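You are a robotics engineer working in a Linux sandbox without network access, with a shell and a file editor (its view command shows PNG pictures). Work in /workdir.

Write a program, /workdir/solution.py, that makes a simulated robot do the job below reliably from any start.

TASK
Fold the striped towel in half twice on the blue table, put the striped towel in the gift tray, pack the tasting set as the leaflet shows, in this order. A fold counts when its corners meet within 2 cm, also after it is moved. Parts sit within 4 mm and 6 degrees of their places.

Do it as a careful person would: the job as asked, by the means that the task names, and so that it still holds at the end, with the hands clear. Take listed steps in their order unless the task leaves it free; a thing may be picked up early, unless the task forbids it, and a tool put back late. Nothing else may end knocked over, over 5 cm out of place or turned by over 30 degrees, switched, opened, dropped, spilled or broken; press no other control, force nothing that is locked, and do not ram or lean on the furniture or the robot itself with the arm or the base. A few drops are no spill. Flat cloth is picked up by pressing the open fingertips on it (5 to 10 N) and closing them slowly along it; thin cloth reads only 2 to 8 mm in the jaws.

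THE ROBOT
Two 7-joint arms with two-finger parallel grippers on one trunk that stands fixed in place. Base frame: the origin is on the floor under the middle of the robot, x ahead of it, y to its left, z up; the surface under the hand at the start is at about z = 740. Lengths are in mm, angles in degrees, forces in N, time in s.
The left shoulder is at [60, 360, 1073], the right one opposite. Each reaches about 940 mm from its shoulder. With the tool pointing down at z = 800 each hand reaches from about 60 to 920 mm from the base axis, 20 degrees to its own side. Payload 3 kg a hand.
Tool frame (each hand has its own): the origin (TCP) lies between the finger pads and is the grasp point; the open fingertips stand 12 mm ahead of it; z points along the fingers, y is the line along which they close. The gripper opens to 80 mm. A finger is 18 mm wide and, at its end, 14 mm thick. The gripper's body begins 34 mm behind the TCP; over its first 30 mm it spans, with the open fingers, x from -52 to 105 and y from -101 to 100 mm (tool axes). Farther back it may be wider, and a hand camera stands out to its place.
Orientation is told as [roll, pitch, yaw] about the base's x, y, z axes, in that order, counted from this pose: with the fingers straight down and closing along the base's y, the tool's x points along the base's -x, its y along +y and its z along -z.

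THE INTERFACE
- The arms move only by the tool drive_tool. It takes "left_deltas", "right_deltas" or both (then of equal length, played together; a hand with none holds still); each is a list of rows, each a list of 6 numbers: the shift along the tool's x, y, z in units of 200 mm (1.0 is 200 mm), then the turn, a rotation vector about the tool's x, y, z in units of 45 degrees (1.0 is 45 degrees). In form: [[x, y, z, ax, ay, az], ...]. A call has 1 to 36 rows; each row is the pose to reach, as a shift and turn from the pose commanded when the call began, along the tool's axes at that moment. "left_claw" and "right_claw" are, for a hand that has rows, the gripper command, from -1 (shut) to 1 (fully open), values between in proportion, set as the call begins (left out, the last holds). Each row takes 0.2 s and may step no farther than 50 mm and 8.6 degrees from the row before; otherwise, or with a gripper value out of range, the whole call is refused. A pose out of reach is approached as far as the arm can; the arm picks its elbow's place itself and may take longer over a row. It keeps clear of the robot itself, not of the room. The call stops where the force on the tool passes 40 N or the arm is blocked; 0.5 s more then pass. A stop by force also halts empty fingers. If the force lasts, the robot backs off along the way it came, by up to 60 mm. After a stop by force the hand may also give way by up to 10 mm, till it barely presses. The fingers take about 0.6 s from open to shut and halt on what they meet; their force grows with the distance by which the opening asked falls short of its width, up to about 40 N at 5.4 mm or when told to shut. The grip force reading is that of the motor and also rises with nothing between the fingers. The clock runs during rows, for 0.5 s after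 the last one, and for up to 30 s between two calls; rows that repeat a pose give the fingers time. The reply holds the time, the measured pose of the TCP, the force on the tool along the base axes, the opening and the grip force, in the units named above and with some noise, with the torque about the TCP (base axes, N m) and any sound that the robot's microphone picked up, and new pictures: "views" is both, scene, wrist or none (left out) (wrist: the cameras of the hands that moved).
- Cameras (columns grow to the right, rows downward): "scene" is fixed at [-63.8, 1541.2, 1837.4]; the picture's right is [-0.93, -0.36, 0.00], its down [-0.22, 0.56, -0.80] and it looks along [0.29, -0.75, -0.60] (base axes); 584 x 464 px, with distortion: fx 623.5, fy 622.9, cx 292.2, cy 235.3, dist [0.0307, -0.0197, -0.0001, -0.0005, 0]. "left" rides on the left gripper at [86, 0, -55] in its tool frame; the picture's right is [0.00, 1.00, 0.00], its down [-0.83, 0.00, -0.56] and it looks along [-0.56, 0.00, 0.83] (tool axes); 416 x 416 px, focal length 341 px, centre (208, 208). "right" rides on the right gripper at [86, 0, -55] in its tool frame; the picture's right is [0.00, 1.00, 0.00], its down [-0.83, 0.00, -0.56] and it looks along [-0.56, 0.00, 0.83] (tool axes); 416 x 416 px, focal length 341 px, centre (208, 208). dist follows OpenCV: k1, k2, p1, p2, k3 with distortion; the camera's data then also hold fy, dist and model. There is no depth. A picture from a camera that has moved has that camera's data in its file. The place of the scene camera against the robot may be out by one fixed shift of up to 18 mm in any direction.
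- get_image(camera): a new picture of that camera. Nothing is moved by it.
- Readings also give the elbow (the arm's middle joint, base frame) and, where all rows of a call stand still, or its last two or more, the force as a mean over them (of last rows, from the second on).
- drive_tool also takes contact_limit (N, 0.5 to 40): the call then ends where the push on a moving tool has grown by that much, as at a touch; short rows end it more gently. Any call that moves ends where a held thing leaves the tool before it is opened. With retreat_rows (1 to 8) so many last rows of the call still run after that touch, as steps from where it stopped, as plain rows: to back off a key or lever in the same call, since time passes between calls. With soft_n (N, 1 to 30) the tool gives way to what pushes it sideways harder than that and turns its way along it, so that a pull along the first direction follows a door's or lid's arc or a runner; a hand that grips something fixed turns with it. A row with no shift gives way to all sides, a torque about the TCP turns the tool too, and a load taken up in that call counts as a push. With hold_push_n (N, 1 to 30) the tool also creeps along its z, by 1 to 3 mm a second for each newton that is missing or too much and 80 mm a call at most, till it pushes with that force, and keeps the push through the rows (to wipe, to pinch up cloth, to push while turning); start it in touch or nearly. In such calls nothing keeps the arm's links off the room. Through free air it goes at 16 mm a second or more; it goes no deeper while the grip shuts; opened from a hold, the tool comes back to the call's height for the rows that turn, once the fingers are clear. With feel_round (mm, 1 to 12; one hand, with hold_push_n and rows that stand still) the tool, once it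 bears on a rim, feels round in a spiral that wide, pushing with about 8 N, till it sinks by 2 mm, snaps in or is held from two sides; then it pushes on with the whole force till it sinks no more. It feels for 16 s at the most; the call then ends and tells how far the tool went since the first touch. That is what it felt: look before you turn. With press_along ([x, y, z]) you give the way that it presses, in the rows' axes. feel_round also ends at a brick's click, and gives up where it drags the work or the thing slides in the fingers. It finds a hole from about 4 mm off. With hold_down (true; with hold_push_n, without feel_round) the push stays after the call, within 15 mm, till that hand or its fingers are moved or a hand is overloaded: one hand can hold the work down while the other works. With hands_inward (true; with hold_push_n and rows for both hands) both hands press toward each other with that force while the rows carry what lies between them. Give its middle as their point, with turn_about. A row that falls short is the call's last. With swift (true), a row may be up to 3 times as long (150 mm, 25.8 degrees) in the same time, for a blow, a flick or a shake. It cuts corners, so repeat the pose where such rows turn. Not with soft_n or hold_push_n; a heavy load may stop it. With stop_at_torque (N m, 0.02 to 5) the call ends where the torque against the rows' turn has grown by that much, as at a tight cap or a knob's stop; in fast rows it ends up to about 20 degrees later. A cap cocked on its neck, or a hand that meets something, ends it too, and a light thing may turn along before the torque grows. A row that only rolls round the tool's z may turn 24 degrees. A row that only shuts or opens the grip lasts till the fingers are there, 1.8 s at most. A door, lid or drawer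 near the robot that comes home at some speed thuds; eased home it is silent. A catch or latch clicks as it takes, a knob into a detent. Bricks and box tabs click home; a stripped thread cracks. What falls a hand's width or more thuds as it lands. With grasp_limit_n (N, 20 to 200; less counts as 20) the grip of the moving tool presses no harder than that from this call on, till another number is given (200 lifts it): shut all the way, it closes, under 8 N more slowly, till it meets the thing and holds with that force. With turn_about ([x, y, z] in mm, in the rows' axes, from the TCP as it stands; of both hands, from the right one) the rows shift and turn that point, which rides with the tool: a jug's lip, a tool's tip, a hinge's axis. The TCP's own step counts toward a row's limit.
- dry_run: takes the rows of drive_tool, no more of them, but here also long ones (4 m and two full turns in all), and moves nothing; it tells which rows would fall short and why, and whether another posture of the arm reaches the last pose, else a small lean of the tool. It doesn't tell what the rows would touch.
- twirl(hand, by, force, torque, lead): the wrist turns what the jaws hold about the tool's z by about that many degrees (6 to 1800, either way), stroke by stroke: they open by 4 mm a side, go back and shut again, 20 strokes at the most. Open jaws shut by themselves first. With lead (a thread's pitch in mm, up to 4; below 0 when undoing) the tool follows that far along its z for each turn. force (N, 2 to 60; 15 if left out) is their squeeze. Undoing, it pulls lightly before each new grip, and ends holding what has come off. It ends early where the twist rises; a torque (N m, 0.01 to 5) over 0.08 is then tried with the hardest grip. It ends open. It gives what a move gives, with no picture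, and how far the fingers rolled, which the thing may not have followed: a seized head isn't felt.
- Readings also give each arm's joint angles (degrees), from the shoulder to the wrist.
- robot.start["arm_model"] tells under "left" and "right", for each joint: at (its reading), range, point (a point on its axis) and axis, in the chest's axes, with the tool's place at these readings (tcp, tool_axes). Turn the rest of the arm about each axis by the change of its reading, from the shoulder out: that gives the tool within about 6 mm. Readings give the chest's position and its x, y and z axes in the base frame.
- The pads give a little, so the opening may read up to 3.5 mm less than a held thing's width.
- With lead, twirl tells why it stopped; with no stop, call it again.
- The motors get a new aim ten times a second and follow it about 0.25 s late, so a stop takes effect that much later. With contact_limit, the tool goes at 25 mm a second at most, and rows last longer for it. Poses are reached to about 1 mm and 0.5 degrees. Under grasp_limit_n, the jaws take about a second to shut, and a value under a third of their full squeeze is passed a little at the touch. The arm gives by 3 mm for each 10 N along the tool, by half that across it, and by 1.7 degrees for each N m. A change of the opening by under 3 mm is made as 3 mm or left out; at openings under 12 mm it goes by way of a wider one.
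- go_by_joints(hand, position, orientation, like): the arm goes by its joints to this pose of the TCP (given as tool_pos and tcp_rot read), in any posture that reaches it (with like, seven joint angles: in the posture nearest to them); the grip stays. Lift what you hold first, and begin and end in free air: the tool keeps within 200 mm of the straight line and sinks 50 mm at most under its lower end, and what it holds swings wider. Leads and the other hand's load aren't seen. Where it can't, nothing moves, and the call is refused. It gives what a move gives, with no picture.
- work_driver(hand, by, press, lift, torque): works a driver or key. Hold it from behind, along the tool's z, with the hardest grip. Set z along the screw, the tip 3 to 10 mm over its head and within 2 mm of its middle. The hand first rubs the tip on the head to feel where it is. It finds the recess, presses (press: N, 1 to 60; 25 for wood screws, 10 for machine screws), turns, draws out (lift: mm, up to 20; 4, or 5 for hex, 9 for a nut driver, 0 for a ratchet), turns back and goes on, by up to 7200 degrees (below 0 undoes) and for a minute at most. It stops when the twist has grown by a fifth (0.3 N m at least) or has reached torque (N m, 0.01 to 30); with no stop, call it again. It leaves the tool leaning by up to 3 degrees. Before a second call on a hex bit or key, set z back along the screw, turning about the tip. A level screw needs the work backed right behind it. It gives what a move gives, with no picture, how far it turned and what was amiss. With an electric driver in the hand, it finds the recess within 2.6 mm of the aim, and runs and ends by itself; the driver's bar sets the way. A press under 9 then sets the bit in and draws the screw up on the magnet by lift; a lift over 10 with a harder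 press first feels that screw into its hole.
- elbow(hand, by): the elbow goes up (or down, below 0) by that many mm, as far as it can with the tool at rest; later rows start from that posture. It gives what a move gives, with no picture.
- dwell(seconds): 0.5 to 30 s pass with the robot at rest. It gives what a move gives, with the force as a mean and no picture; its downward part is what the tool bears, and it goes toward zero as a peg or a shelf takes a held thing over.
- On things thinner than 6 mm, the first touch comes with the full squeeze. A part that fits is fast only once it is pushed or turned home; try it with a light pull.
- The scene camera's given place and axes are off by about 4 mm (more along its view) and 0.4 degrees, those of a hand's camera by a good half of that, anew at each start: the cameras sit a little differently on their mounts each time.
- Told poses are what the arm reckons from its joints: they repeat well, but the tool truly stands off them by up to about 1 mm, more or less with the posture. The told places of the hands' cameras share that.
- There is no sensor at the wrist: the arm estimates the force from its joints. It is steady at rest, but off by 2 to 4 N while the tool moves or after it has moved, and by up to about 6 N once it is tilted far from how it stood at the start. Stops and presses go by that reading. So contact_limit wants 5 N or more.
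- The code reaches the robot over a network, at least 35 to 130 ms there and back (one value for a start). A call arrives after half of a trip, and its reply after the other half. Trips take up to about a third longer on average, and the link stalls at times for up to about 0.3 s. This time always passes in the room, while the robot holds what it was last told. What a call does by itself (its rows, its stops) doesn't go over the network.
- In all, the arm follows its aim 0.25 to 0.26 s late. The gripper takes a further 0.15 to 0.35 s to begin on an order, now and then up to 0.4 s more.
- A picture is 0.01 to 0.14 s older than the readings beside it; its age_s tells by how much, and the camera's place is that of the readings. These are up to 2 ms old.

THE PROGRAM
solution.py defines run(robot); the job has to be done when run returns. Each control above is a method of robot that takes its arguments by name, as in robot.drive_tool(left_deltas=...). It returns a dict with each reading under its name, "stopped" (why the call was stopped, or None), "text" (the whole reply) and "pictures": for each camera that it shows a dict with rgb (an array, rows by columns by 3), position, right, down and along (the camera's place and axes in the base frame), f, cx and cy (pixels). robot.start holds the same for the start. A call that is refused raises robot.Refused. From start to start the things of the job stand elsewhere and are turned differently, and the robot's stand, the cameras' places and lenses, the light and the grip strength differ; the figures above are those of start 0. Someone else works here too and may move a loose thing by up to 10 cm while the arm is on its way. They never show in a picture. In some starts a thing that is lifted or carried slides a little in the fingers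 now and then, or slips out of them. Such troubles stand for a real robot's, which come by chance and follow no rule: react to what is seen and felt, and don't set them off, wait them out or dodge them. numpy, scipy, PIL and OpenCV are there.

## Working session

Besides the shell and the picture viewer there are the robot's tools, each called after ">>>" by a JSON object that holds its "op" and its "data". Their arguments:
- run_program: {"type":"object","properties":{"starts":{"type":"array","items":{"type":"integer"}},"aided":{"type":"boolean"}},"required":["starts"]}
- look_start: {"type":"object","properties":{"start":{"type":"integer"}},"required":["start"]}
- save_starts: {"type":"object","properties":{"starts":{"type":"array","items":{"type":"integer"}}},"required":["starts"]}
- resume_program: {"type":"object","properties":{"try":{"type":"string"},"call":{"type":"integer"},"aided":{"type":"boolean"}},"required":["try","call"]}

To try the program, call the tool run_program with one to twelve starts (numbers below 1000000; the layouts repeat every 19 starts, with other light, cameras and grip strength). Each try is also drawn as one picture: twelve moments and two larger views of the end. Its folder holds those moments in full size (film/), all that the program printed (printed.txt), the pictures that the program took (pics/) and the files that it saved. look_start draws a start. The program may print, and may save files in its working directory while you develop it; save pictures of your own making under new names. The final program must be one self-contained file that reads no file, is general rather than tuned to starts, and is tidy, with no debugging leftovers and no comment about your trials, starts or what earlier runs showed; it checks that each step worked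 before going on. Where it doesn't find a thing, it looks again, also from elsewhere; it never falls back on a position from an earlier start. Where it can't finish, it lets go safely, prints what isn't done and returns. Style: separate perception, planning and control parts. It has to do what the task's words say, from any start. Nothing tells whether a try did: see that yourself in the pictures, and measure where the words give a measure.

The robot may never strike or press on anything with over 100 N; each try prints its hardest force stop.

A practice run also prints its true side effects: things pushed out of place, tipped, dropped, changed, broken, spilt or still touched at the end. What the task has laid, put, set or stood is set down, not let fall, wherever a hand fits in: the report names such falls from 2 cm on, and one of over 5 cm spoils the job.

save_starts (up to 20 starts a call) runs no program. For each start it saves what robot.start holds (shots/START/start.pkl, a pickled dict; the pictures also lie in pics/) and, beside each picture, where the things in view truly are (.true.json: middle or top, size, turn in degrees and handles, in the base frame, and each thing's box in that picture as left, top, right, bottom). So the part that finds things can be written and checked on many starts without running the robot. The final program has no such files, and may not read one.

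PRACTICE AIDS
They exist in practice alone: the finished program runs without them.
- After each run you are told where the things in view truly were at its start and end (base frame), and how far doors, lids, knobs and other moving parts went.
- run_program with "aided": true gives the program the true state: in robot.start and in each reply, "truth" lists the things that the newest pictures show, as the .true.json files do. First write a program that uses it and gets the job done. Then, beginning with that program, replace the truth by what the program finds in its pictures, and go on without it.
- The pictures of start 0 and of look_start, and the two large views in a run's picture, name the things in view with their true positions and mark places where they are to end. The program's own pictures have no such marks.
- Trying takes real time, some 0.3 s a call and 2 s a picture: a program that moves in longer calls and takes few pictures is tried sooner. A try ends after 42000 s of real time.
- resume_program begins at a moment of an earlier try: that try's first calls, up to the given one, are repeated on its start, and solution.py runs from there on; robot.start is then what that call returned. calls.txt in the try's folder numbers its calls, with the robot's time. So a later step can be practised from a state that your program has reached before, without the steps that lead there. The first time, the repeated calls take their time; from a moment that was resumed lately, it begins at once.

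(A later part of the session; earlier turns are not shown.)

```bash
cd /workdir; cat src/h_plan.py
```

```text
# ======================================================================================
# Planning
# ======================================================================================

# ---------------------------------------------------------------- poses, reach and room

CLUTTER_HEIGHT = 280.0
FEASIBLE = 40.0  # the highest cost of a pose that can still be taken


def shifted(pose, shift):
    return pose[0] + shift, pose[1]


def backed(pose, distance):
    """The pose drawn back along the fingers."""
    return shifted(pose, -distance * pose[1][:, 2])


def look_pose(target, distance, yaw, pitch):
    """The pose from which the hand's camera has a point in the middle of its picture."""
    rotation = attitude(yaw, pitch)
    return target - rotation @ (CAMERA_AT + distance * CAMERA_ALONG), rotation


def twisted(hand, place, twist):
    """The yaw that is turned inward by a twist from the line that leads from a shoulder to a place."""
    return bearing(place[:2] - SHOULDER[hand]) - SIDE[hand] * twist


def wrist_angles(hand, pose):
    """The tool's twist, pitch and roll."""
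    roll, pitch, yaw = Rotation.from_matrix(pose[1] @ attitude(0)).as_euler("xyz", degrees=True)
    return np.array([wrap(SIDE[hand] * (twisted(hand, pose[0], 0) - yaw), 45), pitch, roll])


def strain(hand, pose):
    """How far a pose lies outside the arm's easy reach."""
    wrist = backed(pose, 212)[0]
    radius = apart(wrist, SHOULDER[hand])
    stretch = max(325 - radius, np.hypot(radius - 88, wrist[2] - 1073) - 690, 260 - apart(wrist, SHOULDER[OTHER[hand]]), 0)
    return stretch + 2 * max(abs(wrist_angles(hand, pose)[0] - 45) - 150, 0)


def overbend(hand, pose):
    """By how much the fingers point farther outward than the wrist bends."""
    wrist = backed(pose, 212)[0]
    forearm = 0.105 * apart(wrist, SHOULDER[hand]) + 0.07 * wrist[2] - 98
    return max(np.degrees(np.arcsin(pose[1][:2, 2] @ unit(wrist[:2] - SHOULDER[hand]))) + 4 - forearm, 0)


def overreach(hand, places):
    """How far places lie too deep in the other arm's half."""
    return np.maximum(-SIDE[hand] * places[..., 1] - 150, 0)


def lattice(xs, ys, z):
    return np.stack(np.meshgrid(xs, ys, [z]), -1).reshape(-1, 3)


def hand_points(opening):
    """Points on the underside of the hand's body, wrist, camera and fingers, in the tool's axes."""
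    across = opening / 2 + np.array([0, 14, 26])
    return np.concatenate([lattice([-26, 0, 26], np.linspace(-101, 101, 9), -36), lattice([-45, 45], [-45, 45], -200),
                           lattice([-52], [-16, 16], -33), lattice([65, 85, 105], [-14, 14], -42),
                           lattice([-11, 11], [-across[2], across[2]], -15),
                           lattice([-9, 9], np.r_[-across[:2], across[:2]], 12)])


def placed(points, pose):
    return pose[0] + points @ pose[1].T


def obstacles(scene, points, but_at=None):
    """For the tray's walls, its floor and each part: the level distances of points from it, and the z of its top."""
    parts = [(apart(points, centre(part)) - PART_RADIUS, TABLE + top(part)) for part in scene.parts(but_at)]
    return [(scene.tray.from_walls(points), TABLE + TRAY_HEIGHT), (scene.tray.outside(points), TABLE + TRAY_FLOOR), *parts]


def clutter_gap(scene, points):
    return np.maximum(scene.from_clutter(points), points[..., 2] - TABLE - CLUTTER_HEIGHT).min(-1)


def cost(scene, hand, poses, opening, but_at=None):
    """How near the worst of some poses comes to other things and to the end of the arm's reach."""
    def of(pose):
        points = placed(hand_points(opening), pose)
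        gaps = [np.maximum(distances, points[:, 2] - height).min() for distances, height in obstacles(scene, points, but_at)]
        shares = [strain(hand, pose) / 20, 1 - clutter_gap(scene, points) / 20, *(1 - np.array(gaps) / 11)]
        return FEASIBLE * (np.clip(shares, 0, None) ** 2).sum()

    return max(map(of, poses))


def route(scene, hand, start, goal, points, lowest):
    """Poses that carry the points from start to goal, round the shoulder and the clutter and low over the rest."""
    first, last = wrist_angles(hand, start), wrist_angles(hand, goal)
    inmost = min(350, apart(start[0], SHOULDER[hand]), apart(goal[0], SHOULDER[hand]))

    def level(bulge, early, late):
        pieces = max((apart(start[0], goal[0]) + bulge) / 35, np.abs(last - first).max() / 6.5 / (late - early))
        for t in np.linspace(0, 1, int(pieces) + 2):
            position = (1 - t) * start[0] + t * goal[0] - X * bulge * np.sin(np.pi * t)
            outward = position[:2] - SHOULDER[hand]
            position[:2] = SHOULDER[hand] + outward * max(1, inmost / norm(outward))
            twist, pitch, roll = first + (last - first) * np.clip((t - early) / (late - early), 0, 1)
            yield position, attitude(twisted(hand, position, twist), pitch, roll)

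    def effort(poses):
        gaps = clutter_gap(scene, np.array([placed(points, pose) for pose in poses]))
        return len(poses) + ((30 - gaps).clip(0) ** 2).sum() / 15

    def rise(pose):
        under = placed(points, pose)
        floor = np.max([np.where(distances < 15, height, TABLE) for distances, height in obstacles(scene, under)], 0)
        return max((floor + 18 - under[:, 2]).max(), TABLE + lowest - pose[0][2])

    poses = min((list(level(bulge, *spell)) for bulge in (0, 70, 140) for spell in ((0, 1), (0, 0.5), (0.5, 1))), key=effort)
    needed = np.array([pose[0][2] + rise(pose) for pose in poses])
    needed[[0, -1]] = np.maximum(needed[[0, -1]], (start[0][2], goal[0][2]))
    slope = max(22, abs(goal[0][2] - start[0][2]) / len(poses))
    steps = np.abs(np.subtract.outer(np.arange(len(poses)), np.arange(len(poses))))
    heights = (needed - slope * (steps - 1).clip(0)).max(1)
    return [(np.r_[position[:2], height], rotation) for (position, rotation), height in zip(poses, heights)] + [goal]


def rest_pose(hand, aside, height=260.0):
    """A relaxed pose, some way out to the hand's own side."""
    place = np.array([400.0, SIDE[hand] * max(aside, 400.0)])
    return above(place, height), attitude(twisted(hand, place, 0))


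def survey_poses(table, towel_y):
    """Pairs of poses from which the table is seen from different sides."""
    return [{hand: look_pose(above((table.edge + ahead, towel_y + SIDE[hand] * aside), 0), 560, SIDE[hand] * yaw, 8)
             for hand in HANDS} for ahead, aside, yaw in ((390, 400, 45), (260, 300, -45))]


def close_poses(place):
    """A pair of poses from which the towel is seen from both sides."""
    return {hand: look_pose(above(place + (30, SIDE[hand] * 120), 0), 420, -SIDE[hand] * 20, 12) for hand in HANDS}


def watch_pose(scene, hand, target, distance, twist):
    """The easiest pose, near a given twist, from which a point is seen."""
    poses = [look_pose(target, distance, twisted(hand, target, twist + more), pitch)
             for pitch in (12, 22, 0, 34, -12, 46) for more in (0, 40, 90)]
    return min(poses, key=lambda pose: cost(scene, hand, [pose], 64))


# ---------------------------------------------------------------- handling the parts

Option = namedtuple("Option", "cost hand yaw pitch")
TWISTS, LEANS = range(-100, 200, 10), (0, -12, 12, -24, 24, 35)
LEAN_OVER = 49  # as far as the hand can lean near the table
HOVER = 80.0  # the tool's height over a part from which that is measured


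def opening_for(part):
    return 76 if tilt(part) > 10 else max(KINDS[part.name].width + 14, 40)


def grip_pose(part, option):
    """The pose in which the jaws hold a part, near its upper end."""
    along, lean = KINDS[part.name].grip, np.sin(np.radians(option.pitch))
    point = part.foot + part.axes[:, 2] * (along if tilt(part) < 120 else tallness(part.name) - along)
    point = point + 6 * lean * heading(option.yaw) * (tilt(part) > 10)
    return above(point, max(point[2] - TABLE, underside(part) + 15) + 9 * abs(lean)), attitude(option.yaw, option.pitch)


def hover_pose(part, option, height=HOVER):
    pose = grip_pose(part, option)
    return backed(pose, TABLE + top(part) - pose[0][2] + height)


def aim_pose(name, place, option):
    """The pose from which both a part in the jaws and its seat are in view."""
    pose = grip_pose(upright(name, place, SEATS[name].entry + 62), option)
    return shifted(pose, -36 * pose[1][:, 0])


def rated_grip(scene, part, hand, yaw, pitch):
    option = Option(0, hand, yaw, pitch)
    poses = [grip_pose(part, option), hover_pose(part, option)]
    effort = overreach(hand, part.foot) + 4 * overbend(hand, poses[0]) + 0.02 * abs(wrist_angles(hand, poses[0])[0] - 20)
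    failures = sum(apart(place, centre(part)) < 30 and other.hand == hand and abs(wrap(other.yaw - yaw)) < 35
                   for place, other in scene.failed_grips)
    return option._replace(cost=cost(scene, hand, poses, opening_for(part), centre(part)) + effort + 0.4 * abs(pitch) + 10 * failures)


def table_option(scene, hand, part, pitches=LEANS):
    """The best way to take an upright part or to set it down."""
    return min(rated_grip(scene, part, hand, twisted(hand, part.foot, twist), pitch) for twist in TWISTS for pitch in pitches)


def seat_option(scene, hand, name):
    """The best way to put a part in its seat."""
    def rated(twist, pitch):
        option = Option(0, hand, twisted(hand, place, twist), pitch)
        home = grip_pose(part, option)
        crowding = cost(scene, hand, [home, shifted(home, Z * 70), aim_pose(name, place, option)], opening_for(part) - 4, place)
        askew = abs(wrap(option.yaw - scene.tray.row, 0, 180))
        return option._replace(cost=crowding + 0.25 * overreach(hand, place) + abs(pitch) + 0.05 * askew + 0.02 * abs(twist - 20))

    place = scene.tray.hole(SEATS[name].hole)
    part = upright(name, place, SEATS[name].home)
    return min(rated(twist, pitch) for twist in TWISTS for pitch in LEANS[:3])


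def free_spot(scene, name, near, hands, least_y=-np.inf, room=110.0, reach=720.0):
    """A place for a part, as near to another as may be, that some hands reach; and what it lacks."""
    table, places = scene.table, MAP[::6, ::6].reshape(-1, 3)
    x, y = places[:, 0], places[:, 1]
    lacks = [table.edge + room - 40 - x, table.right + room - 50 - y, y - table.left + room - 50, least_y - y,
             room + 30 - scene.from_clutter(places), room - scene.tray.outside(places)]
    for hand in hands:
        radii = apart(places, SHOULDER[hand])
        lacks += [360 - radii, radii - reach, overreach(hand, places - SIDE[hand] * Y * 30)]
    lacks += [room - apart(places, centre(part)) for part in scene.parts() if part.name != name]
    lack = np.clip(lacks, 0, None).sum(0)
    best = np.argmin(apart(places, near) + 20 * lack)
    return places[best], lack[best]


def relocation(scene, name, hands=(), least_y=-np.inf):
    """How to take an upright part, and where to stand it so that some hands reach it."""
    part, plans = scene.loose[name], []
    for hand in HANDS:
        option = table_option(scene, hand, part)
        spot, lack = free_spot(scene, name, part.foot, {hand, *hands}, least_y)
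        plans.append((option.cost + lack, option, spot))
    return min(plans, key=lambda plan: plan[0])[1:]


def righting(scene, part):
    """How to take a fallen part, and the tilt toward which to turn it.

    Where there is room, the hand leans toward its top to take it and back to put it down, which turns it
    toward upright. Else the part is only laid where there is such room.
    """
    angle, pointing = tilt(part), bearing(part.axes[:, 2])
    yaws = np.arange(0, 360, 15) if angle > 170 else pointing + np.array([0, 180])
    grips = [rated_grip(scene, part, hand, yaw, pitch) for hand in HANDS for yaw in yaws for pitch in (*LEANS, LEAN_OVER)]
    raising = [grip for grip in grips if grip.cost < FEASIBLE and grip.pitch >= min(angle - 30, LEAN_OVER)
               and (angle > 170 or grip.yaw == pointing)]
    return (min(raising), 0) if raising else (min(grips), min(KINDS[part.name].tilts, key=lambda each: abs(each - angle)))


def landing(scene, hand, held, spot, angle):
    """The pose that rests the part in the jaws on a spot, as near to a tilt as the table lets the hand lean."""
    def resting_pose(twist, lean):
        rotation = attitude(twisted(hand, spot, twist), lean)
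        return resting(held.name, spot[:2], 0, rotation @ held.axes).foot - rotation @ held.foot, rotation

    def lift(pose):
        return max(TABLE + 2 - placed(hand_points(60), pose)[:, 2].min(), 0)

    def shortfall(lean):
        pose = resting_pose(0, lean)
        return abs(tilt(in_base(held, pose)) - angle) + lift(pose) ** 2 / 3

    def awkwardness(twist):
        pose = resting_pose(twist, lean)
        part = in_base(held, pose)
        onward = rated_grip(scene, part, hand, bearing(part.axes[:, 2]), LEAN_OVER).cost if tilt(part) > 45 else 0
        return cost(scene, hand, [pose, backed(pose, 60)], 76) + 4 * overbend(hand, pose) + onward + 0.03 * abs(twist - 120)

    lean = min(range(-45, LEAN_OVER), key=shortfall)
    pose = resting_pose(min(TWISTS, key=awkwardness), lean)
    return shifted(pose, Z * lift(pose))


def in_tool(part, pose):
    return part._replace(foot=(part.foot - pose[0]) @ pose[1], axes=pose[1].T @ part.axes)


def in_base(part, pose):
    return part._replace(foot=placed(part.foot, pose), axes=pose[1] @ part.axes)


def setting_pose(held, pose, foot):
    """The pose, turned as little as may be from another, that stands the part in the jaws upright on a point."""
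    axis = np.cross(pose[1] @ held.axes[:, 2], Z)
    rotation = Rotation.from_rotvec(axis / np.sinc(np.arcsin(norm(axis)) / np.pi)).as_matrix() @ pose[1]
    return foot - rotation @ held.foot, rotation


# ---------------------------------------------------------------- folding the towel

PINCH_INSET, STRIP_SETBACK, OVERHANG = 8.0, 35.0, 15.0
DIAGONAL = -127.0  # the way from the folded towel's open corner to its closed one
PAGE_YAW = {"left": -90.0, "right": 90.0}


def strip_middle(towel):
    """The y at which the towel is folded: near where it lies, and where both hands get at the table's edge."""
    return float(np.clip(towel[:, 1].mean() - 10, -25, 30))


def folding_limit(scene):
    """The x and y up to which folding needs the table clear."""
    far, left = scene.towel.max(0)
    return np.array([max(scene.table.edge + 440, far + 100), max(strip_middle(scene.towel) + 215, left + 35)])


def parting(scene, part):
    """Where one hand holds the towel down, and the level pull by which the other frees a part that touches it."""
    outward = bearing(part.foot[:2] - scene.towel.mean(0))

    def crowding(swerve):
        end = part.foot + 70 * heading(outward + swerve)
        gaps = [apart(end, centre(other)) for other in scene.parts(part.foot)]
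        return 0.1 * abs(swerve) - min(*gaps, scene.from_clutter(end) - 40, 110)

    anchor = above(part.foot - 175 * heading(outward), 0), attitude(outward, -12)
    return anchor, 70 * heading(outward + min(range(-40, 41, 20), key=crowding))


def middle_line(towel):
    """The direction and the ends of the open towel's middle line, whether or not a corner is crumpled."""
    yaw = np.median([wrap(bearing(edge), 0, 90) for edge in np.roll(towel, -1, 0) - towel])
    along, across = (towel @ turn(Z, yaw)[:2, :2]).T
    middle = np.median(across - np.array([1, -1, -1, 1]) * (TOWEL_WIDTH / 2 - 2))
    return yaw, [above(end.mean() * heading(yaw) + middle * heading(yaw + 90), 0) for end in (along[:2], along[2:])]


def first_fold(scene):
    """Both hands pinch the middle line, lift the towel till its halves hang together, and lay it down sideways.

    Gives for each hand the pinch, the path that hangs the towel and the path that lays it.
    """
    yaw, (near, far) = middle_line(scene.towel)
    inward, left = heading(yaw) * PINCH_INSET, heading(yaw + 90) * 1.5
    pinches = {"right": near + inward + left, "left": far - inward + left}
    landing = above((scene.table.edge + STRIP_SETBACK + PINCH_INSET, strip_middle(scene.towel) - STRIP_WIDTH / 2), 0)
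    ends = {"right": landing, "left": landing + X * apart(*pinches.values())}

    def awkwardness(lean):
        poses = [(pinches["left"] + Z * 12, attitude(yaw, lean)), (ends["left"] + Z * 19, attitude(0, lean))]
        return max(strain("left", pose) ** 2 / 10 - min(clutter_gap(scene, placed(hand_points(42), pose)), 0) for pose in poses) - lean

    lean = min(range(0, -24, -4), key=awkwardness)
    leans = {"left": lean, "right": lean if strain("right", (landing, attitude(0, lean))) == 0 else 0}
    plan, width = {}, STRIP_WIDTH
    for hand in HANDS:
        pinch = (pinches[hand], attitude(yaw, leans[hand]))
        path = [(ends[hand] + (0, back, height), attitude(0, leans[hand])) for back, height in
                ((width + 67, width + 25), (width + 52, width + 8), (width - 30, width - 14), (52, 72), (18, 35), (0, 19))]
        plan[hand] = pinch, [shifted(pinch, Z * 72), shifted(pinch, Z * (width + 27)), path[0]], path[1:]
    return plan


def slide_to_edge(table, strip):
    """How far along x the strip has to go for its near end to overhang the table's edge."""
    return table.edge - OVERHANG + TOWEL_DEPTH - strip[2:, 0].mean()


def page_pose(hand, x, y, height, lean):
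    """A pose with the jaws closing along x, their tips leaning forward."""
    return above((x, y), height), turn(Y, -lean) @ attitude(PAGE_YAW[hand])


def fingertip_pose(hand, x, y, height, lean, opening):
    """The page pose that brings the lower fingertip to a place."""
    position, rotation = page_pose(hand, x, y, height, lean)
    return position + turn(Y, -lean) @ (opening / 2, 0, 12), rotation


def second_fold(table, strip):
    """Both hands scoop up the end that overhangs the table's edge and turn it over like a page.

    Gives for each hand the fingertip's path, the poses in which the jaws close to each opening, and the page's path.
    """
    edge, far = table.edge, strip[2:, 0].mean()
    crease, drift = far - PACKAGE_DEPTH, strip[2, 1] - strip[1, 1] + 6.5
    plan = {}
    for hand, y in (("left", strip[:2, 1].mean() + 77), ("right", strip[:2, 1].mean() - 72)):
        scoop = [fingertip_pose(hand, edge + x, y, height, lean, 80) for x, height, lean in
                 ((-26, 100, 18), (-26, 25, 18), (-20, -18, 18), (-8, -18, 18), (0, 0, 26), (6, 14, 30))]
        closing = {opening: fingertip_pose(hand, edge + 7, y, height, 30, opening)
                   for opening, height in ((50, 17), (24, 19), (0, 20))}
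        page = [page_pose(hand, x, y + share * drift, height, lean) for x, share, height, lean in
                ((edge + 35, 0.3, 72, 20), (crease - 30, 0.6, 129, 8), (crease + 19, 1, 144, 0),
                 (crease + 69, 1, 116, -13), (far - 35, 1, 69, -22))]
        plan[hand] = scoop, closing, page
    return plan


def page_landing(hand, pose, far):
    """The pose that lays the page's end on the far end of the lower half."""
    return page_pose(hand, far - 15, pose[0][1], 28, -22)


def page_retreat(hand, pose):
    """The path on which the opened jaws leave the laid page."""
    x, y, height = pose[0] - Z * TABLE
    return [page_pose(hand, x + ahead, y, height + up, lean) for ahead, up, lean in ((22, 4, -22), (24, 40, -11), (-40, 150, 0))]


def trail(start, facing, controls):
    """A pinch pulled along a cubic curve: its places, the way the towel then points, and how slantwise it is pulled."""
    t = np.linspace(0, 1, 41)[:, None]
    places = (1 - t) ** 3 * start + 3 * t * (1 - t) * ((1 - t) * controls[0] + t * controls[1]) + t ** 3 * controls[2]
    facings, slants = [facing], []
    for step in np.diff(places, axis=0):
        slants.append(np.radians(wrap(bearing(step) - facings[-1])))
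        facings.append(facings[-1] + np.degrees(slants[-1] - 2 * np.arctan(np.tan(slants[-1] / 2) * np.exp(-norm(step) / 130))))
    return places[1:], np.array(facings[1:]), np.array(slants)


def best_trail(scene, start, facing, final):
    """The gentlest trail that ends with the towel in the compartment, pointing a given way; and how bad it is."""
    def badness(values):
        places, facings, slants = trail(start, facing, [values[:2], values[2:], end])
        lengths, radii = apart(places, np.vstack([start, places[:-1]])), apart(places, SHOULDER["right"])
        x, middle, edge = places[:, 0], places[:, 0] - 100 * heading(facings)[:, 0], scene.table.edge
        excess = [315 - radii, radii - 780, edge + 40 - x, edge + 100 - middle,
                  x - max(end[0], edge + 340), middle - max(end[0] + 100, edge + 310)]
        return (facings[-1] - final) ** 2 + lengths @ (0.02 + 0.1 * slants ** 4) + (np.clip(excess, 0, None) ** 2).mean(1).sum()

    ends = [scene.tray.compartment() + reach * heading(final)[:2] for reach in (100, 94, 88)]
    end = min(ends, key=lambda place: cost(scene, "right", [dragging_pose(place, 60, final, 12)], 36) // 10)
    guesses = [np.r_[start + 100 * heading(outset)[:2], end - 150 * heading(final)[:2]] for outset in (facing, -60)]
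    fits = [minimize(badness, guess, method="Nelder-Mead", options={"maxfev": 400, "xatol": 2, "fatol": 0.2}) for guess in guesses]
    best = min(fits, key=lambda fit: fit.fun)
    return best.fun, *trail(start, facing, [best.x[:2], best.x[2:], end])[:2]


def dragging_pose(place, height, facing, lean=0.0):
    """The pose of the hand that holds the corner of the towel; it turns along with it as far as the wrist can."""
    return above(place, height), attitude(min(facing + 180, twisted("right", place, 180)), lean)


def drag_to_tray(scene, corner, facing):
    """The right hand pinches the closed corner and draws the folded towel, which trails it, into the compartment.

    Gives the pinch and the path.
    """
    start, final = corner - 16 * heading(facing)[:2], wrap(scene.tray.row + DIAGONAL, -90, 180)
    _, places, facings = min((best_trail(scene, start, facing, final + about) for about in (0, 180)), key=lambda each: each[0])
    gone = np.cumsum(apart(places, np.vstack([start, places[:-1]])))
    left = gone[-1] - gone
    heights, leans = np.minimum(np.minimum(25 + 0.8 * gone, 70), 40 + 0.5 * left), 12 * (1 - left / 150).clip(0)
    path = list(map(dragging_pose, places, heights, facings, leans))
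    return dragging_pose(start, 22 if scene.tray.covers(start, 35) else 3, facing), path[1::2] + [shifted(path[-1], -Z * 11)]
```

```bash
cd /workdir; cat src/i_rig.py; sed -n 1,250p src/j_job.py
```

```text
# ======================================================================================
# Control
# ======================================================================================

def rotation_vector(start, end):
    return Rotation.from_matrix(start.T @ end).as_rotvec()


def rows_along(paths, step, spin):
    """Poses that lead the hands through their paths together, at most a step and a spin apart."""
    count = max(map(len, paths.values()))
    paths = {hand: path + path[-1:] * (count - len(path)) for hand, path in paths.items()}
    rows = {hand: [] for hand in paths}
    for k in range(count - 1):
        legs = {hand: (path[k + 1][0] - path[k][0], rotation_vector(path[k][1], path[k + 1][1])) for hand, path in paths.items()}
        pieces = int(np.ceil(max(max(norm(shift) / step, np.degrees(norm(swing)) / spin, 1) for shift, swing in legs.values())))
        for hand, (shift, swing) in legs.items():
            position, rotation = paths[hand][k]
            rows[hand] += [(position + t * shift, rotation @ Rotation.from_rotvec(t * swing).as_matrix())
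                           for t in np.arange(1, pieces + 1) / pieces]
    return rows


class Rig:
    """The two hands and their cameras."""

    def __init__(self, robot):
        self.robot, self.readings = robot, robot.start
        self.cameras = {hand: Camera() for hand in HANDS}
        self.heard_snap = False

    def pose(self, hand):
        roll, pitch, yaw = self.readings[hand + "_tcp_rot"]
        return np.array(self.readings[hand + "_tool_pos"], float), attitude(yaw, pitch, roll)

    def gap(self, hand):
        return self.readings[hand + "_finger_gap"]

    def play(self, rows, jaws=None, **options):
        """One call of the robot, with the jaws' opening in mm; tells why it was stopped, if it was."""
        for hand, poses in rows.items():
            position, rotation = self.pose(hand)
            options[hand + "_deltas"] = [np.r_[(p - position) @ rotation / 200, rotation_vector(rotation, r) * 4 / np.pi].tolist()
                                         for p, r in poses]
            if jaws is not None:
                options[hand + "_claw"] = float(jaws / 40 - 1)
        self.readings = self.robot.drive_tool(**options)
        self.heard_snap |= "snap" in self.readings["text"]
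        return self.readings["stopped"]

    def stay(self, hands, rows=1, **options):
        return self.play({hand: [self.pose(hand)] * rows for hand in hands}, **options)

    def set_jaws(self, hands, opening, **options):
        """Opens or shuts the jaws; as a stop by force halts them, they are then told again."""
        if self.stay(hands, jaws=opening, **options):
            self.stay(hands, 2, jaws=opening)

    def move(self, paths, step=45.0, spin=7.5, **options):
        """Moves hands along paths; tells whether the touch that was felt for came."""
        rows = rows_along({hand: [self.pose(hand), *path] for hand, path in paths.items()}, step, spin)
        for first in range(0, max(map(len, rows.values())), 36):
            batch = {hand: poses[first:first + 36] for hand, poses in rows.items()}
            stopped = self.play(batch, **options)
            if stopped and "as much as was asked" in stopped:
                return True
            if stopped:
                raise Trouble(stopped.split(";")[0])
            if "short by" in self.readings["text"] and any(norm(self.pose(hand)[0] - batch[hand][-1][0]) > 8 for hand in batch):
                raise OutOfReach("a pose is out of reach")
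        return False

    def shift(self, hands, *shifts, **options):
        """Moves hands through places given from where they are."""
        return self.move({hand: [shifted(self.pose(hand), shift) for shift in shifts] for hand in hands}, **options)

    def feel(self, hand, pose, step=2.5):
        """Goes slowly toward a pose; tells whether something was met."""
        return self.move({hand: [pose]}, step, contact_limit=6)

    def look(self, *hands):
        self.stay(hands, views="wrist")
        return [self.cameras[hand].view(self.readings["pictures"][hand], self.pose(hand), self.gap(hand)) for hand in hands]

    def press_on_cloth(self, hand, pose, opening, push, **options):
        """Sets the open fingertips on the cloth that lies at a pose."""
        self.move({hand: [shifted(pose, Z * 17)]}, 12, jaws=opening)
        self.stay([hand], 5, hold_push_n=push, **options)

    def pinch(self, hand, pose, opening, push):
        """Gathers the cloth that lies at a pose, a little below the hand, between the fingertips."""
        for more in (0, 2, 4):
            self.press_on_cloth(hand, pose, opening, push + more)
            self.set_jaws([hand], 0, grasp_limit_n=30, hold_push_n=push + more)
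            if self.gap(hand) > 1.5:
                return
            self.move({hand: [self.pose(hand)] * 3 + [shifted(pose, Z * 45)]}, jaws=opening)
        raise Trouble("the towel could not be pinched")

    def is_contorted(self, hand):
        """Whether the elbow has drifted far from the upright plane of the arm."""
        return np.abs(self.readings[hand + "_joint angles"][2:5:2]).max() > 25

    def straighten(self, hand, place):
        """Brings the arm to its plain posture, with the fingers straight down at a place, if it can."""
        _, shoulder, _, elbow, _, wrist, _ = self.readings[hand + "_joint angles"]
        yaw = twisted(hand, place, 0)
        like = [-SIDE[hand] * yaw, -abs(shoulder), 0, elbow, 0, wrist, 0]
        with suppress(self.robot.Refused):
            self.readings = self.robot.go_by_joints(hand=hand, position=place.tolist(), orientation=[0, 0, yaw], like=like)


# ======================================================================================
# The job
# ======================================================================================

class Worker:
    """Gets the hands about the table and finds out what is on it."""

    def __init__(self, robot):
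        self.rig, self.scene = Rig(robot), None
        self.held = {}  # by hand, the part in its jaws, in the tool's axes
        self.lost_at = {}  # by name, where a part was last

    def way(self, hand, goal):
        start = self.rig.pose(hand)
        points, lowest = hand_points(70), np.clip(min(start[0][2], goal[0][2]) - TABLE, 110, 200)
        if hand in self.held:
            points, lowest = np.vstack([points, hull(self.held[hand])]), 0
        return route(self.scene, hand, start, goal, points, lowest)

    def go(self, goals, **options):
        self.rig.move({hand: self.way(hand, goal) for hand, goal in goals.items()}, **options)

    def rest(self, hand, aside=0.0):
        """Takes an empty hand out of the way, to its own side."""
        contorted, aside = self.rig.is_contorted(hand), max(aside, SIDE[hand] * self.rig.pose(hand)[0][1])
        pose = rest_pose(hand, aside, 340 if contorted else 240)
        try:
            self.go({hand: pose})
        except OutOfReach:
            contorted = True
        if contorted:
            self.rig.straighten(hand, pose[0])

    def travel(self, hand, goal, **options):
        """Takes one hand anywhere; the other makes room first."""
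        if self.rig.is_contorted(hand) and hand not in self.held:
            self.rest(hand)
        other, way = OTHER[hand], self.way(hand, goal)
        aside = max(SIDE[other] * backed(pose, back)[0][1] for pose in way for back in (0, 150)) + 330
        if SIDE[other] * self.rig.pose(other)[0][1] < aside:
            self.rest(other, aside + 25)
        self.rig.move({hand: way}, **options)

    def look_from(self, poses):
        """Views from a pair of poses that are high enough to be reached in a straight line."""
        self.rig.move({hand: [pose] for hand, pose in poses.items()}, jaws=64)
        return self.rig.look(*HANDS)

    def survey(self):
        views = []
        for ahead, aside in ((520, 295), (650, 200), (600, 450)):
            views += self.look_from({hand: look_pose(above((ahead, SIDE[hand] * aside), 0), 600, 0, 26) for hand in HANDS})
            table = find_table(views)
            towel = table and find_cloth(views, table, 2)
            if towel is not None:
                break
        else:
            raise Trouble("the table and the towel were not found")
        for poses in survey_poses(table, strip_middle(towel)):
            views += self.look_from(poses)
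        table, tray = find_table(views), find_tray(views)
        if tray is None:
            views += self.look_from(survey_poses(table, strip_middle(towel) - 150)[0])
            tray = find_tray(views)
        if tray is None:
            raise Trouble("the tray was not found")
        self.scene = Scene(views, table, tray, towel)
        self.scene.loose = self.scene.find_parts(views, 0.5)

    def watch(self, target, distance, twists):
        """Views of a point, from several sides, by the nearer hand."""
        hand, views = min(HANDS, key=lambda each: apart(target, SHOULDER[each])), []
        for twist in twists:
            self.travel(hand, watch_pose(self.scene, hand, target, distance, twist), jaws=64)
            views += self.rig.look(hand)
        return views

    def search(self, name, place, empty):
        """Looks for a part round a place, then closely at what seems to be it; notes where that was wrong."""
        scene, views = self.scene, self.watch(above(place, 20), 450, (-25, 45))
        scene.update(scene.find_parts(views, 0.65))
        scene.loose.pop(name, None)
        for _ in range(3):
            part = scene.spot(views, name, empty)
            if part is None or part.score < 0.1:
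                return
            place = centre(part)
            if part.score < 0.45 or not stands_on_table(part):
                part = scene.examine(self.watch(place, 290, (-40, 50, 140)), name, place[:2])
            if part and part.score > 0.17:
                scene.loose[name] = part
                return
            empty.append(place)

    def find(self, name):
        """Where a loose part is; if that is not known, it is looked for where it was last, then all over the table."""
        scene, empty = self.scene, []
        places = [self.lost_at[name]] if name in self.lost_at else []
        places += [(scene.table.edge + ahead, y) for y, ahead in ((350, 180), (350, 450), (0, 250), (-400, 150), (-400, 420))]
        for place in sorted(places, key=lambda each: apart(each, places[0])):
            if name not in scene.loose:
                with suppress(Trouble):
                    self.search(name, place, empty)
        if name not in scene.loose:
            raise Trouble(f"the {name} was not found")
        return scene.loose[name]

    def watch_tray(self, twists):
        """Views of the whole tray, whose place is taken anew from them."""
        tray = self.scene.tray
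        views = self.watch(above(0.3 * tray.middle + 0.7 * tray.compartment(), 15), 470, twists)
        self.scene.move_tray(find_tray(views) or tray)
        return views


class Packer(Worker):
    """Handles the parts of the tasting set."""

    def confirm(self, hand, part):
        """The exact place of a part below the hand, if it is still about there."""
        view, = self.rig.look(hand)
        if stands_on_table(part):
            exact, likeness = seek_standing(view, part)
            if likeness > 0.25 and exact.score > 0.3:
                return exact
        else:
            exact = measure_free([view], part, 1, 2)
            if exact.score > 0.4 and norm(centre(exact) - centre(part)) < 8:
                return part._replace(foot=part.foot + centre(exact) - centre(part))
        raise Trouble(f"the {part.name} is not where it should be")

    def pick(self, name, option):
        rig, hand, part = self.rig, option.hand, self.scene.loose[name]
        self.scene.failed_grips.append((centre(part), option))
        self.travel(hand, hover_pose(part, option), jaws=opening_for(part))
        self.lost_at[name] = self.scene.loose.pop(name).foot
        part = self.confirm(hand, part)
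        rig.move({hand: [hover_pose(part, option, 24)]}, 30)
        part = self.confirm(hand, part)
        pose = grip_pose(part, option)
        rig.move({hand: [hover_pose(part, option, 18)]})
        if rig.feel(hand, pose, 5) and norm(rig.pose(hand)[0] - pose[0]) > (4 if stands_on_table(part) else 10):
            raise Trouble(f"the fingers met something at the {name}")
        rig.set_jaws([hand], 0, grasp_limit_n=25)
        widths = [KINDS[name].width] if tilt(part) < 10 else [2 * section.radius for section in KINDS[name].sections]
        if all(abs(rig.gap(hand) - width + 1) > 3.5 for width in widths):
            raise Trouble(f"the jaws missed the {name}")
        held = in_tool(part, rig.pose(hand))
        self.held[hand] = held._replace(foot=held.foot - Y * centre(held)[1])
        self.scene.failed_grips.pop()
        rig.heard_snap = False

    def measure_grip(self, hand, view):
        """Checks how the part sits in the jaws."""
        held = self.held[hand]
        if self.rig.gap(hand) < KINDS[held.name].width - 6:
            raise Trouble(f"the {held.name} has slipped out")
        part = measure_held(view, in_base(held, view.tool))
        self.held[hand] = in_tool(part, view.tool)
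        return self.held[hand]

    def release(self, hand, rise, opening=0.0):
        part = in_base(self.held.pop(hand), self.rig.pose(hand))
        self.lost_at[part.name] = part.foot
        self.rig.set_jaws([hand], max(self.rig.gap(hand) + 11, opening))
        self.rig.move({hand: [backed(self.rig.pose(hand), rise)]}, 25)

    def set_down(self, hand, spot):
        rig, name = self.rig, self.held[hand].name
        option = table_option(self.scene, hand, upright(name, spot), [wrist_angles(hand, rig.pose(hand))[1]])
        self.travel(hand, grip_pose(upright(name, spot, 22), option))
        held = self.measure_grip(hand, *rig.look(hand))
        rig.feel(hand, setting_pose(held, rig.pose(hand), spot - Z * 5))
        self.scene.loose[name] = upright(name, in_base(held, rig.pose(hand)).foot)
        self.release(hand, 50)

    def stand_up(self, name):
        """Takes a fallen part one step toward standing on its foot."""
        grip, angle = righting(self.scene, self.scene.loose[name])
        self.pick(name, grip)
        spot = free_spot(self.scene, name, self.lost_at[name], [grip.hand], room=165, reach=620)[0]
        pose = landing(self.scene, grip.hand, self.held[grip.hand], spot, angle)
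        self.travel(grip.hand, shifted(pose, Z * 22))
        self.rig.feel(grip.hand, shifted(pose, -Z * 5))
        self.release(grip.hand, 60, 76)

    def is_seated(self, hand):
        part = in_base(self.held[hand], self.rig.pose(hand))
        return part.foot[2] - TABLE < 0.6 * SEATS[part.name].home + 0.4 * SEATS[part.name].entry

    def insert(self, option):
        """Lowers the part in the jaws into its seat; if it catches, it feels round, and then aims anew."""
        rig, scene, hand = self.rig, self.scene, option.hand
        name = self.held[hand].name
        seat = SEATS[name]
        for _ in range(4):
            self.travel(hand, aim_pose(name, scene.tray.hole(seat.hole), option))
            view, = rig.look(hand)
            held, target = self.measure_grip(hand, view), measure_seat(view, scene, name)
            if target.support < 0.5:
                self.watch_tray((-25, 45))
                continue
            scene.move_tray(scene.tray._replace(middle=scene.tray.middle + target.values - scene.tray.hole(seat.hole)))
            over = setting_pose(held, view.tool, above(target.values, seat.entry + 4))
            rig.move({hand: [shifted(over, Z * 56), over]}, 30)
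            rig.move({hand: [over]})
            rig.feel(hand, shifted(over, Z * (seat.home - seat.entry - 8)))
            if not self.is_seated(hand):
                rig.stay([hand], 2, hold_push_n=8, feel_round=2.5)
            if self.is_seated(hand):
                return
        raise Trouble(f"the {name} does not go in")

    def press_home(self, hand, lid):
        """Presses a caddy's lid down with the fingertips, ever harder, till it snaps on."""
        rig = self.rig
        home = (lid.foot + Z * (tallness(lid.name) + 12), rig.pose(hand)[1])
        rig.move({hand: [shifted(home, Z * 16)] * 3}, jaws=20)
        rig.feel(hand, shifted(home, -Z * 3))
        if rig.pose(hand)[0][2] > home[0][2] + 5:
            raise Trouble(f"the {lid.name} lies askew")
        for push in (12, 30):
            if not rig.heard_snap:
                rig.stay([hand], 8, hold_push_n=push)
        if not rig.heard_snap:
            rig.play({hand: [shifted(rig.pose(hand), -Z * depth) for depth in np.linspace(1, 16, 16)]})
        rig.shift([hand], Z * 30)

    def finish(self, name, option):
        """Presses a part home if it needs that, and checks that it sits in its seat."""
        scene, hand, seat = self.scene, option.hand, SEATS[name]
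        home = upright(name, scene.tray.hole(seat.hole), seat.home)
        if seat.snaps:
            self.press_home(hand, home)
        self.travel(hand, aim_pose(name, home.foot, option), jaws=64)
        part, _ = seek_standing(*self.rig.look(hand), home)
        if part.score < 0.5 or apart(part.foot, home.foot) > 8:
            raise Trouble(f"the {name} is not in its seat")
        scene.packed[name] = part

    def pack(self, name):
        """Packs a part, or else brings it within reach of the hand that can."""
        scene, part = self.scene, self.scene.loose[name]
        seatings = sorted(seat_option(scene, hand, name) for hand in HANDS)
        if scene.is_home(part):
            self.travel(seatings[0].hand, hover_pose(scene.loose.pop(name), seatings[0], 40))
            return self.finish(name, seatings[0])
        for seating in seatings:
```

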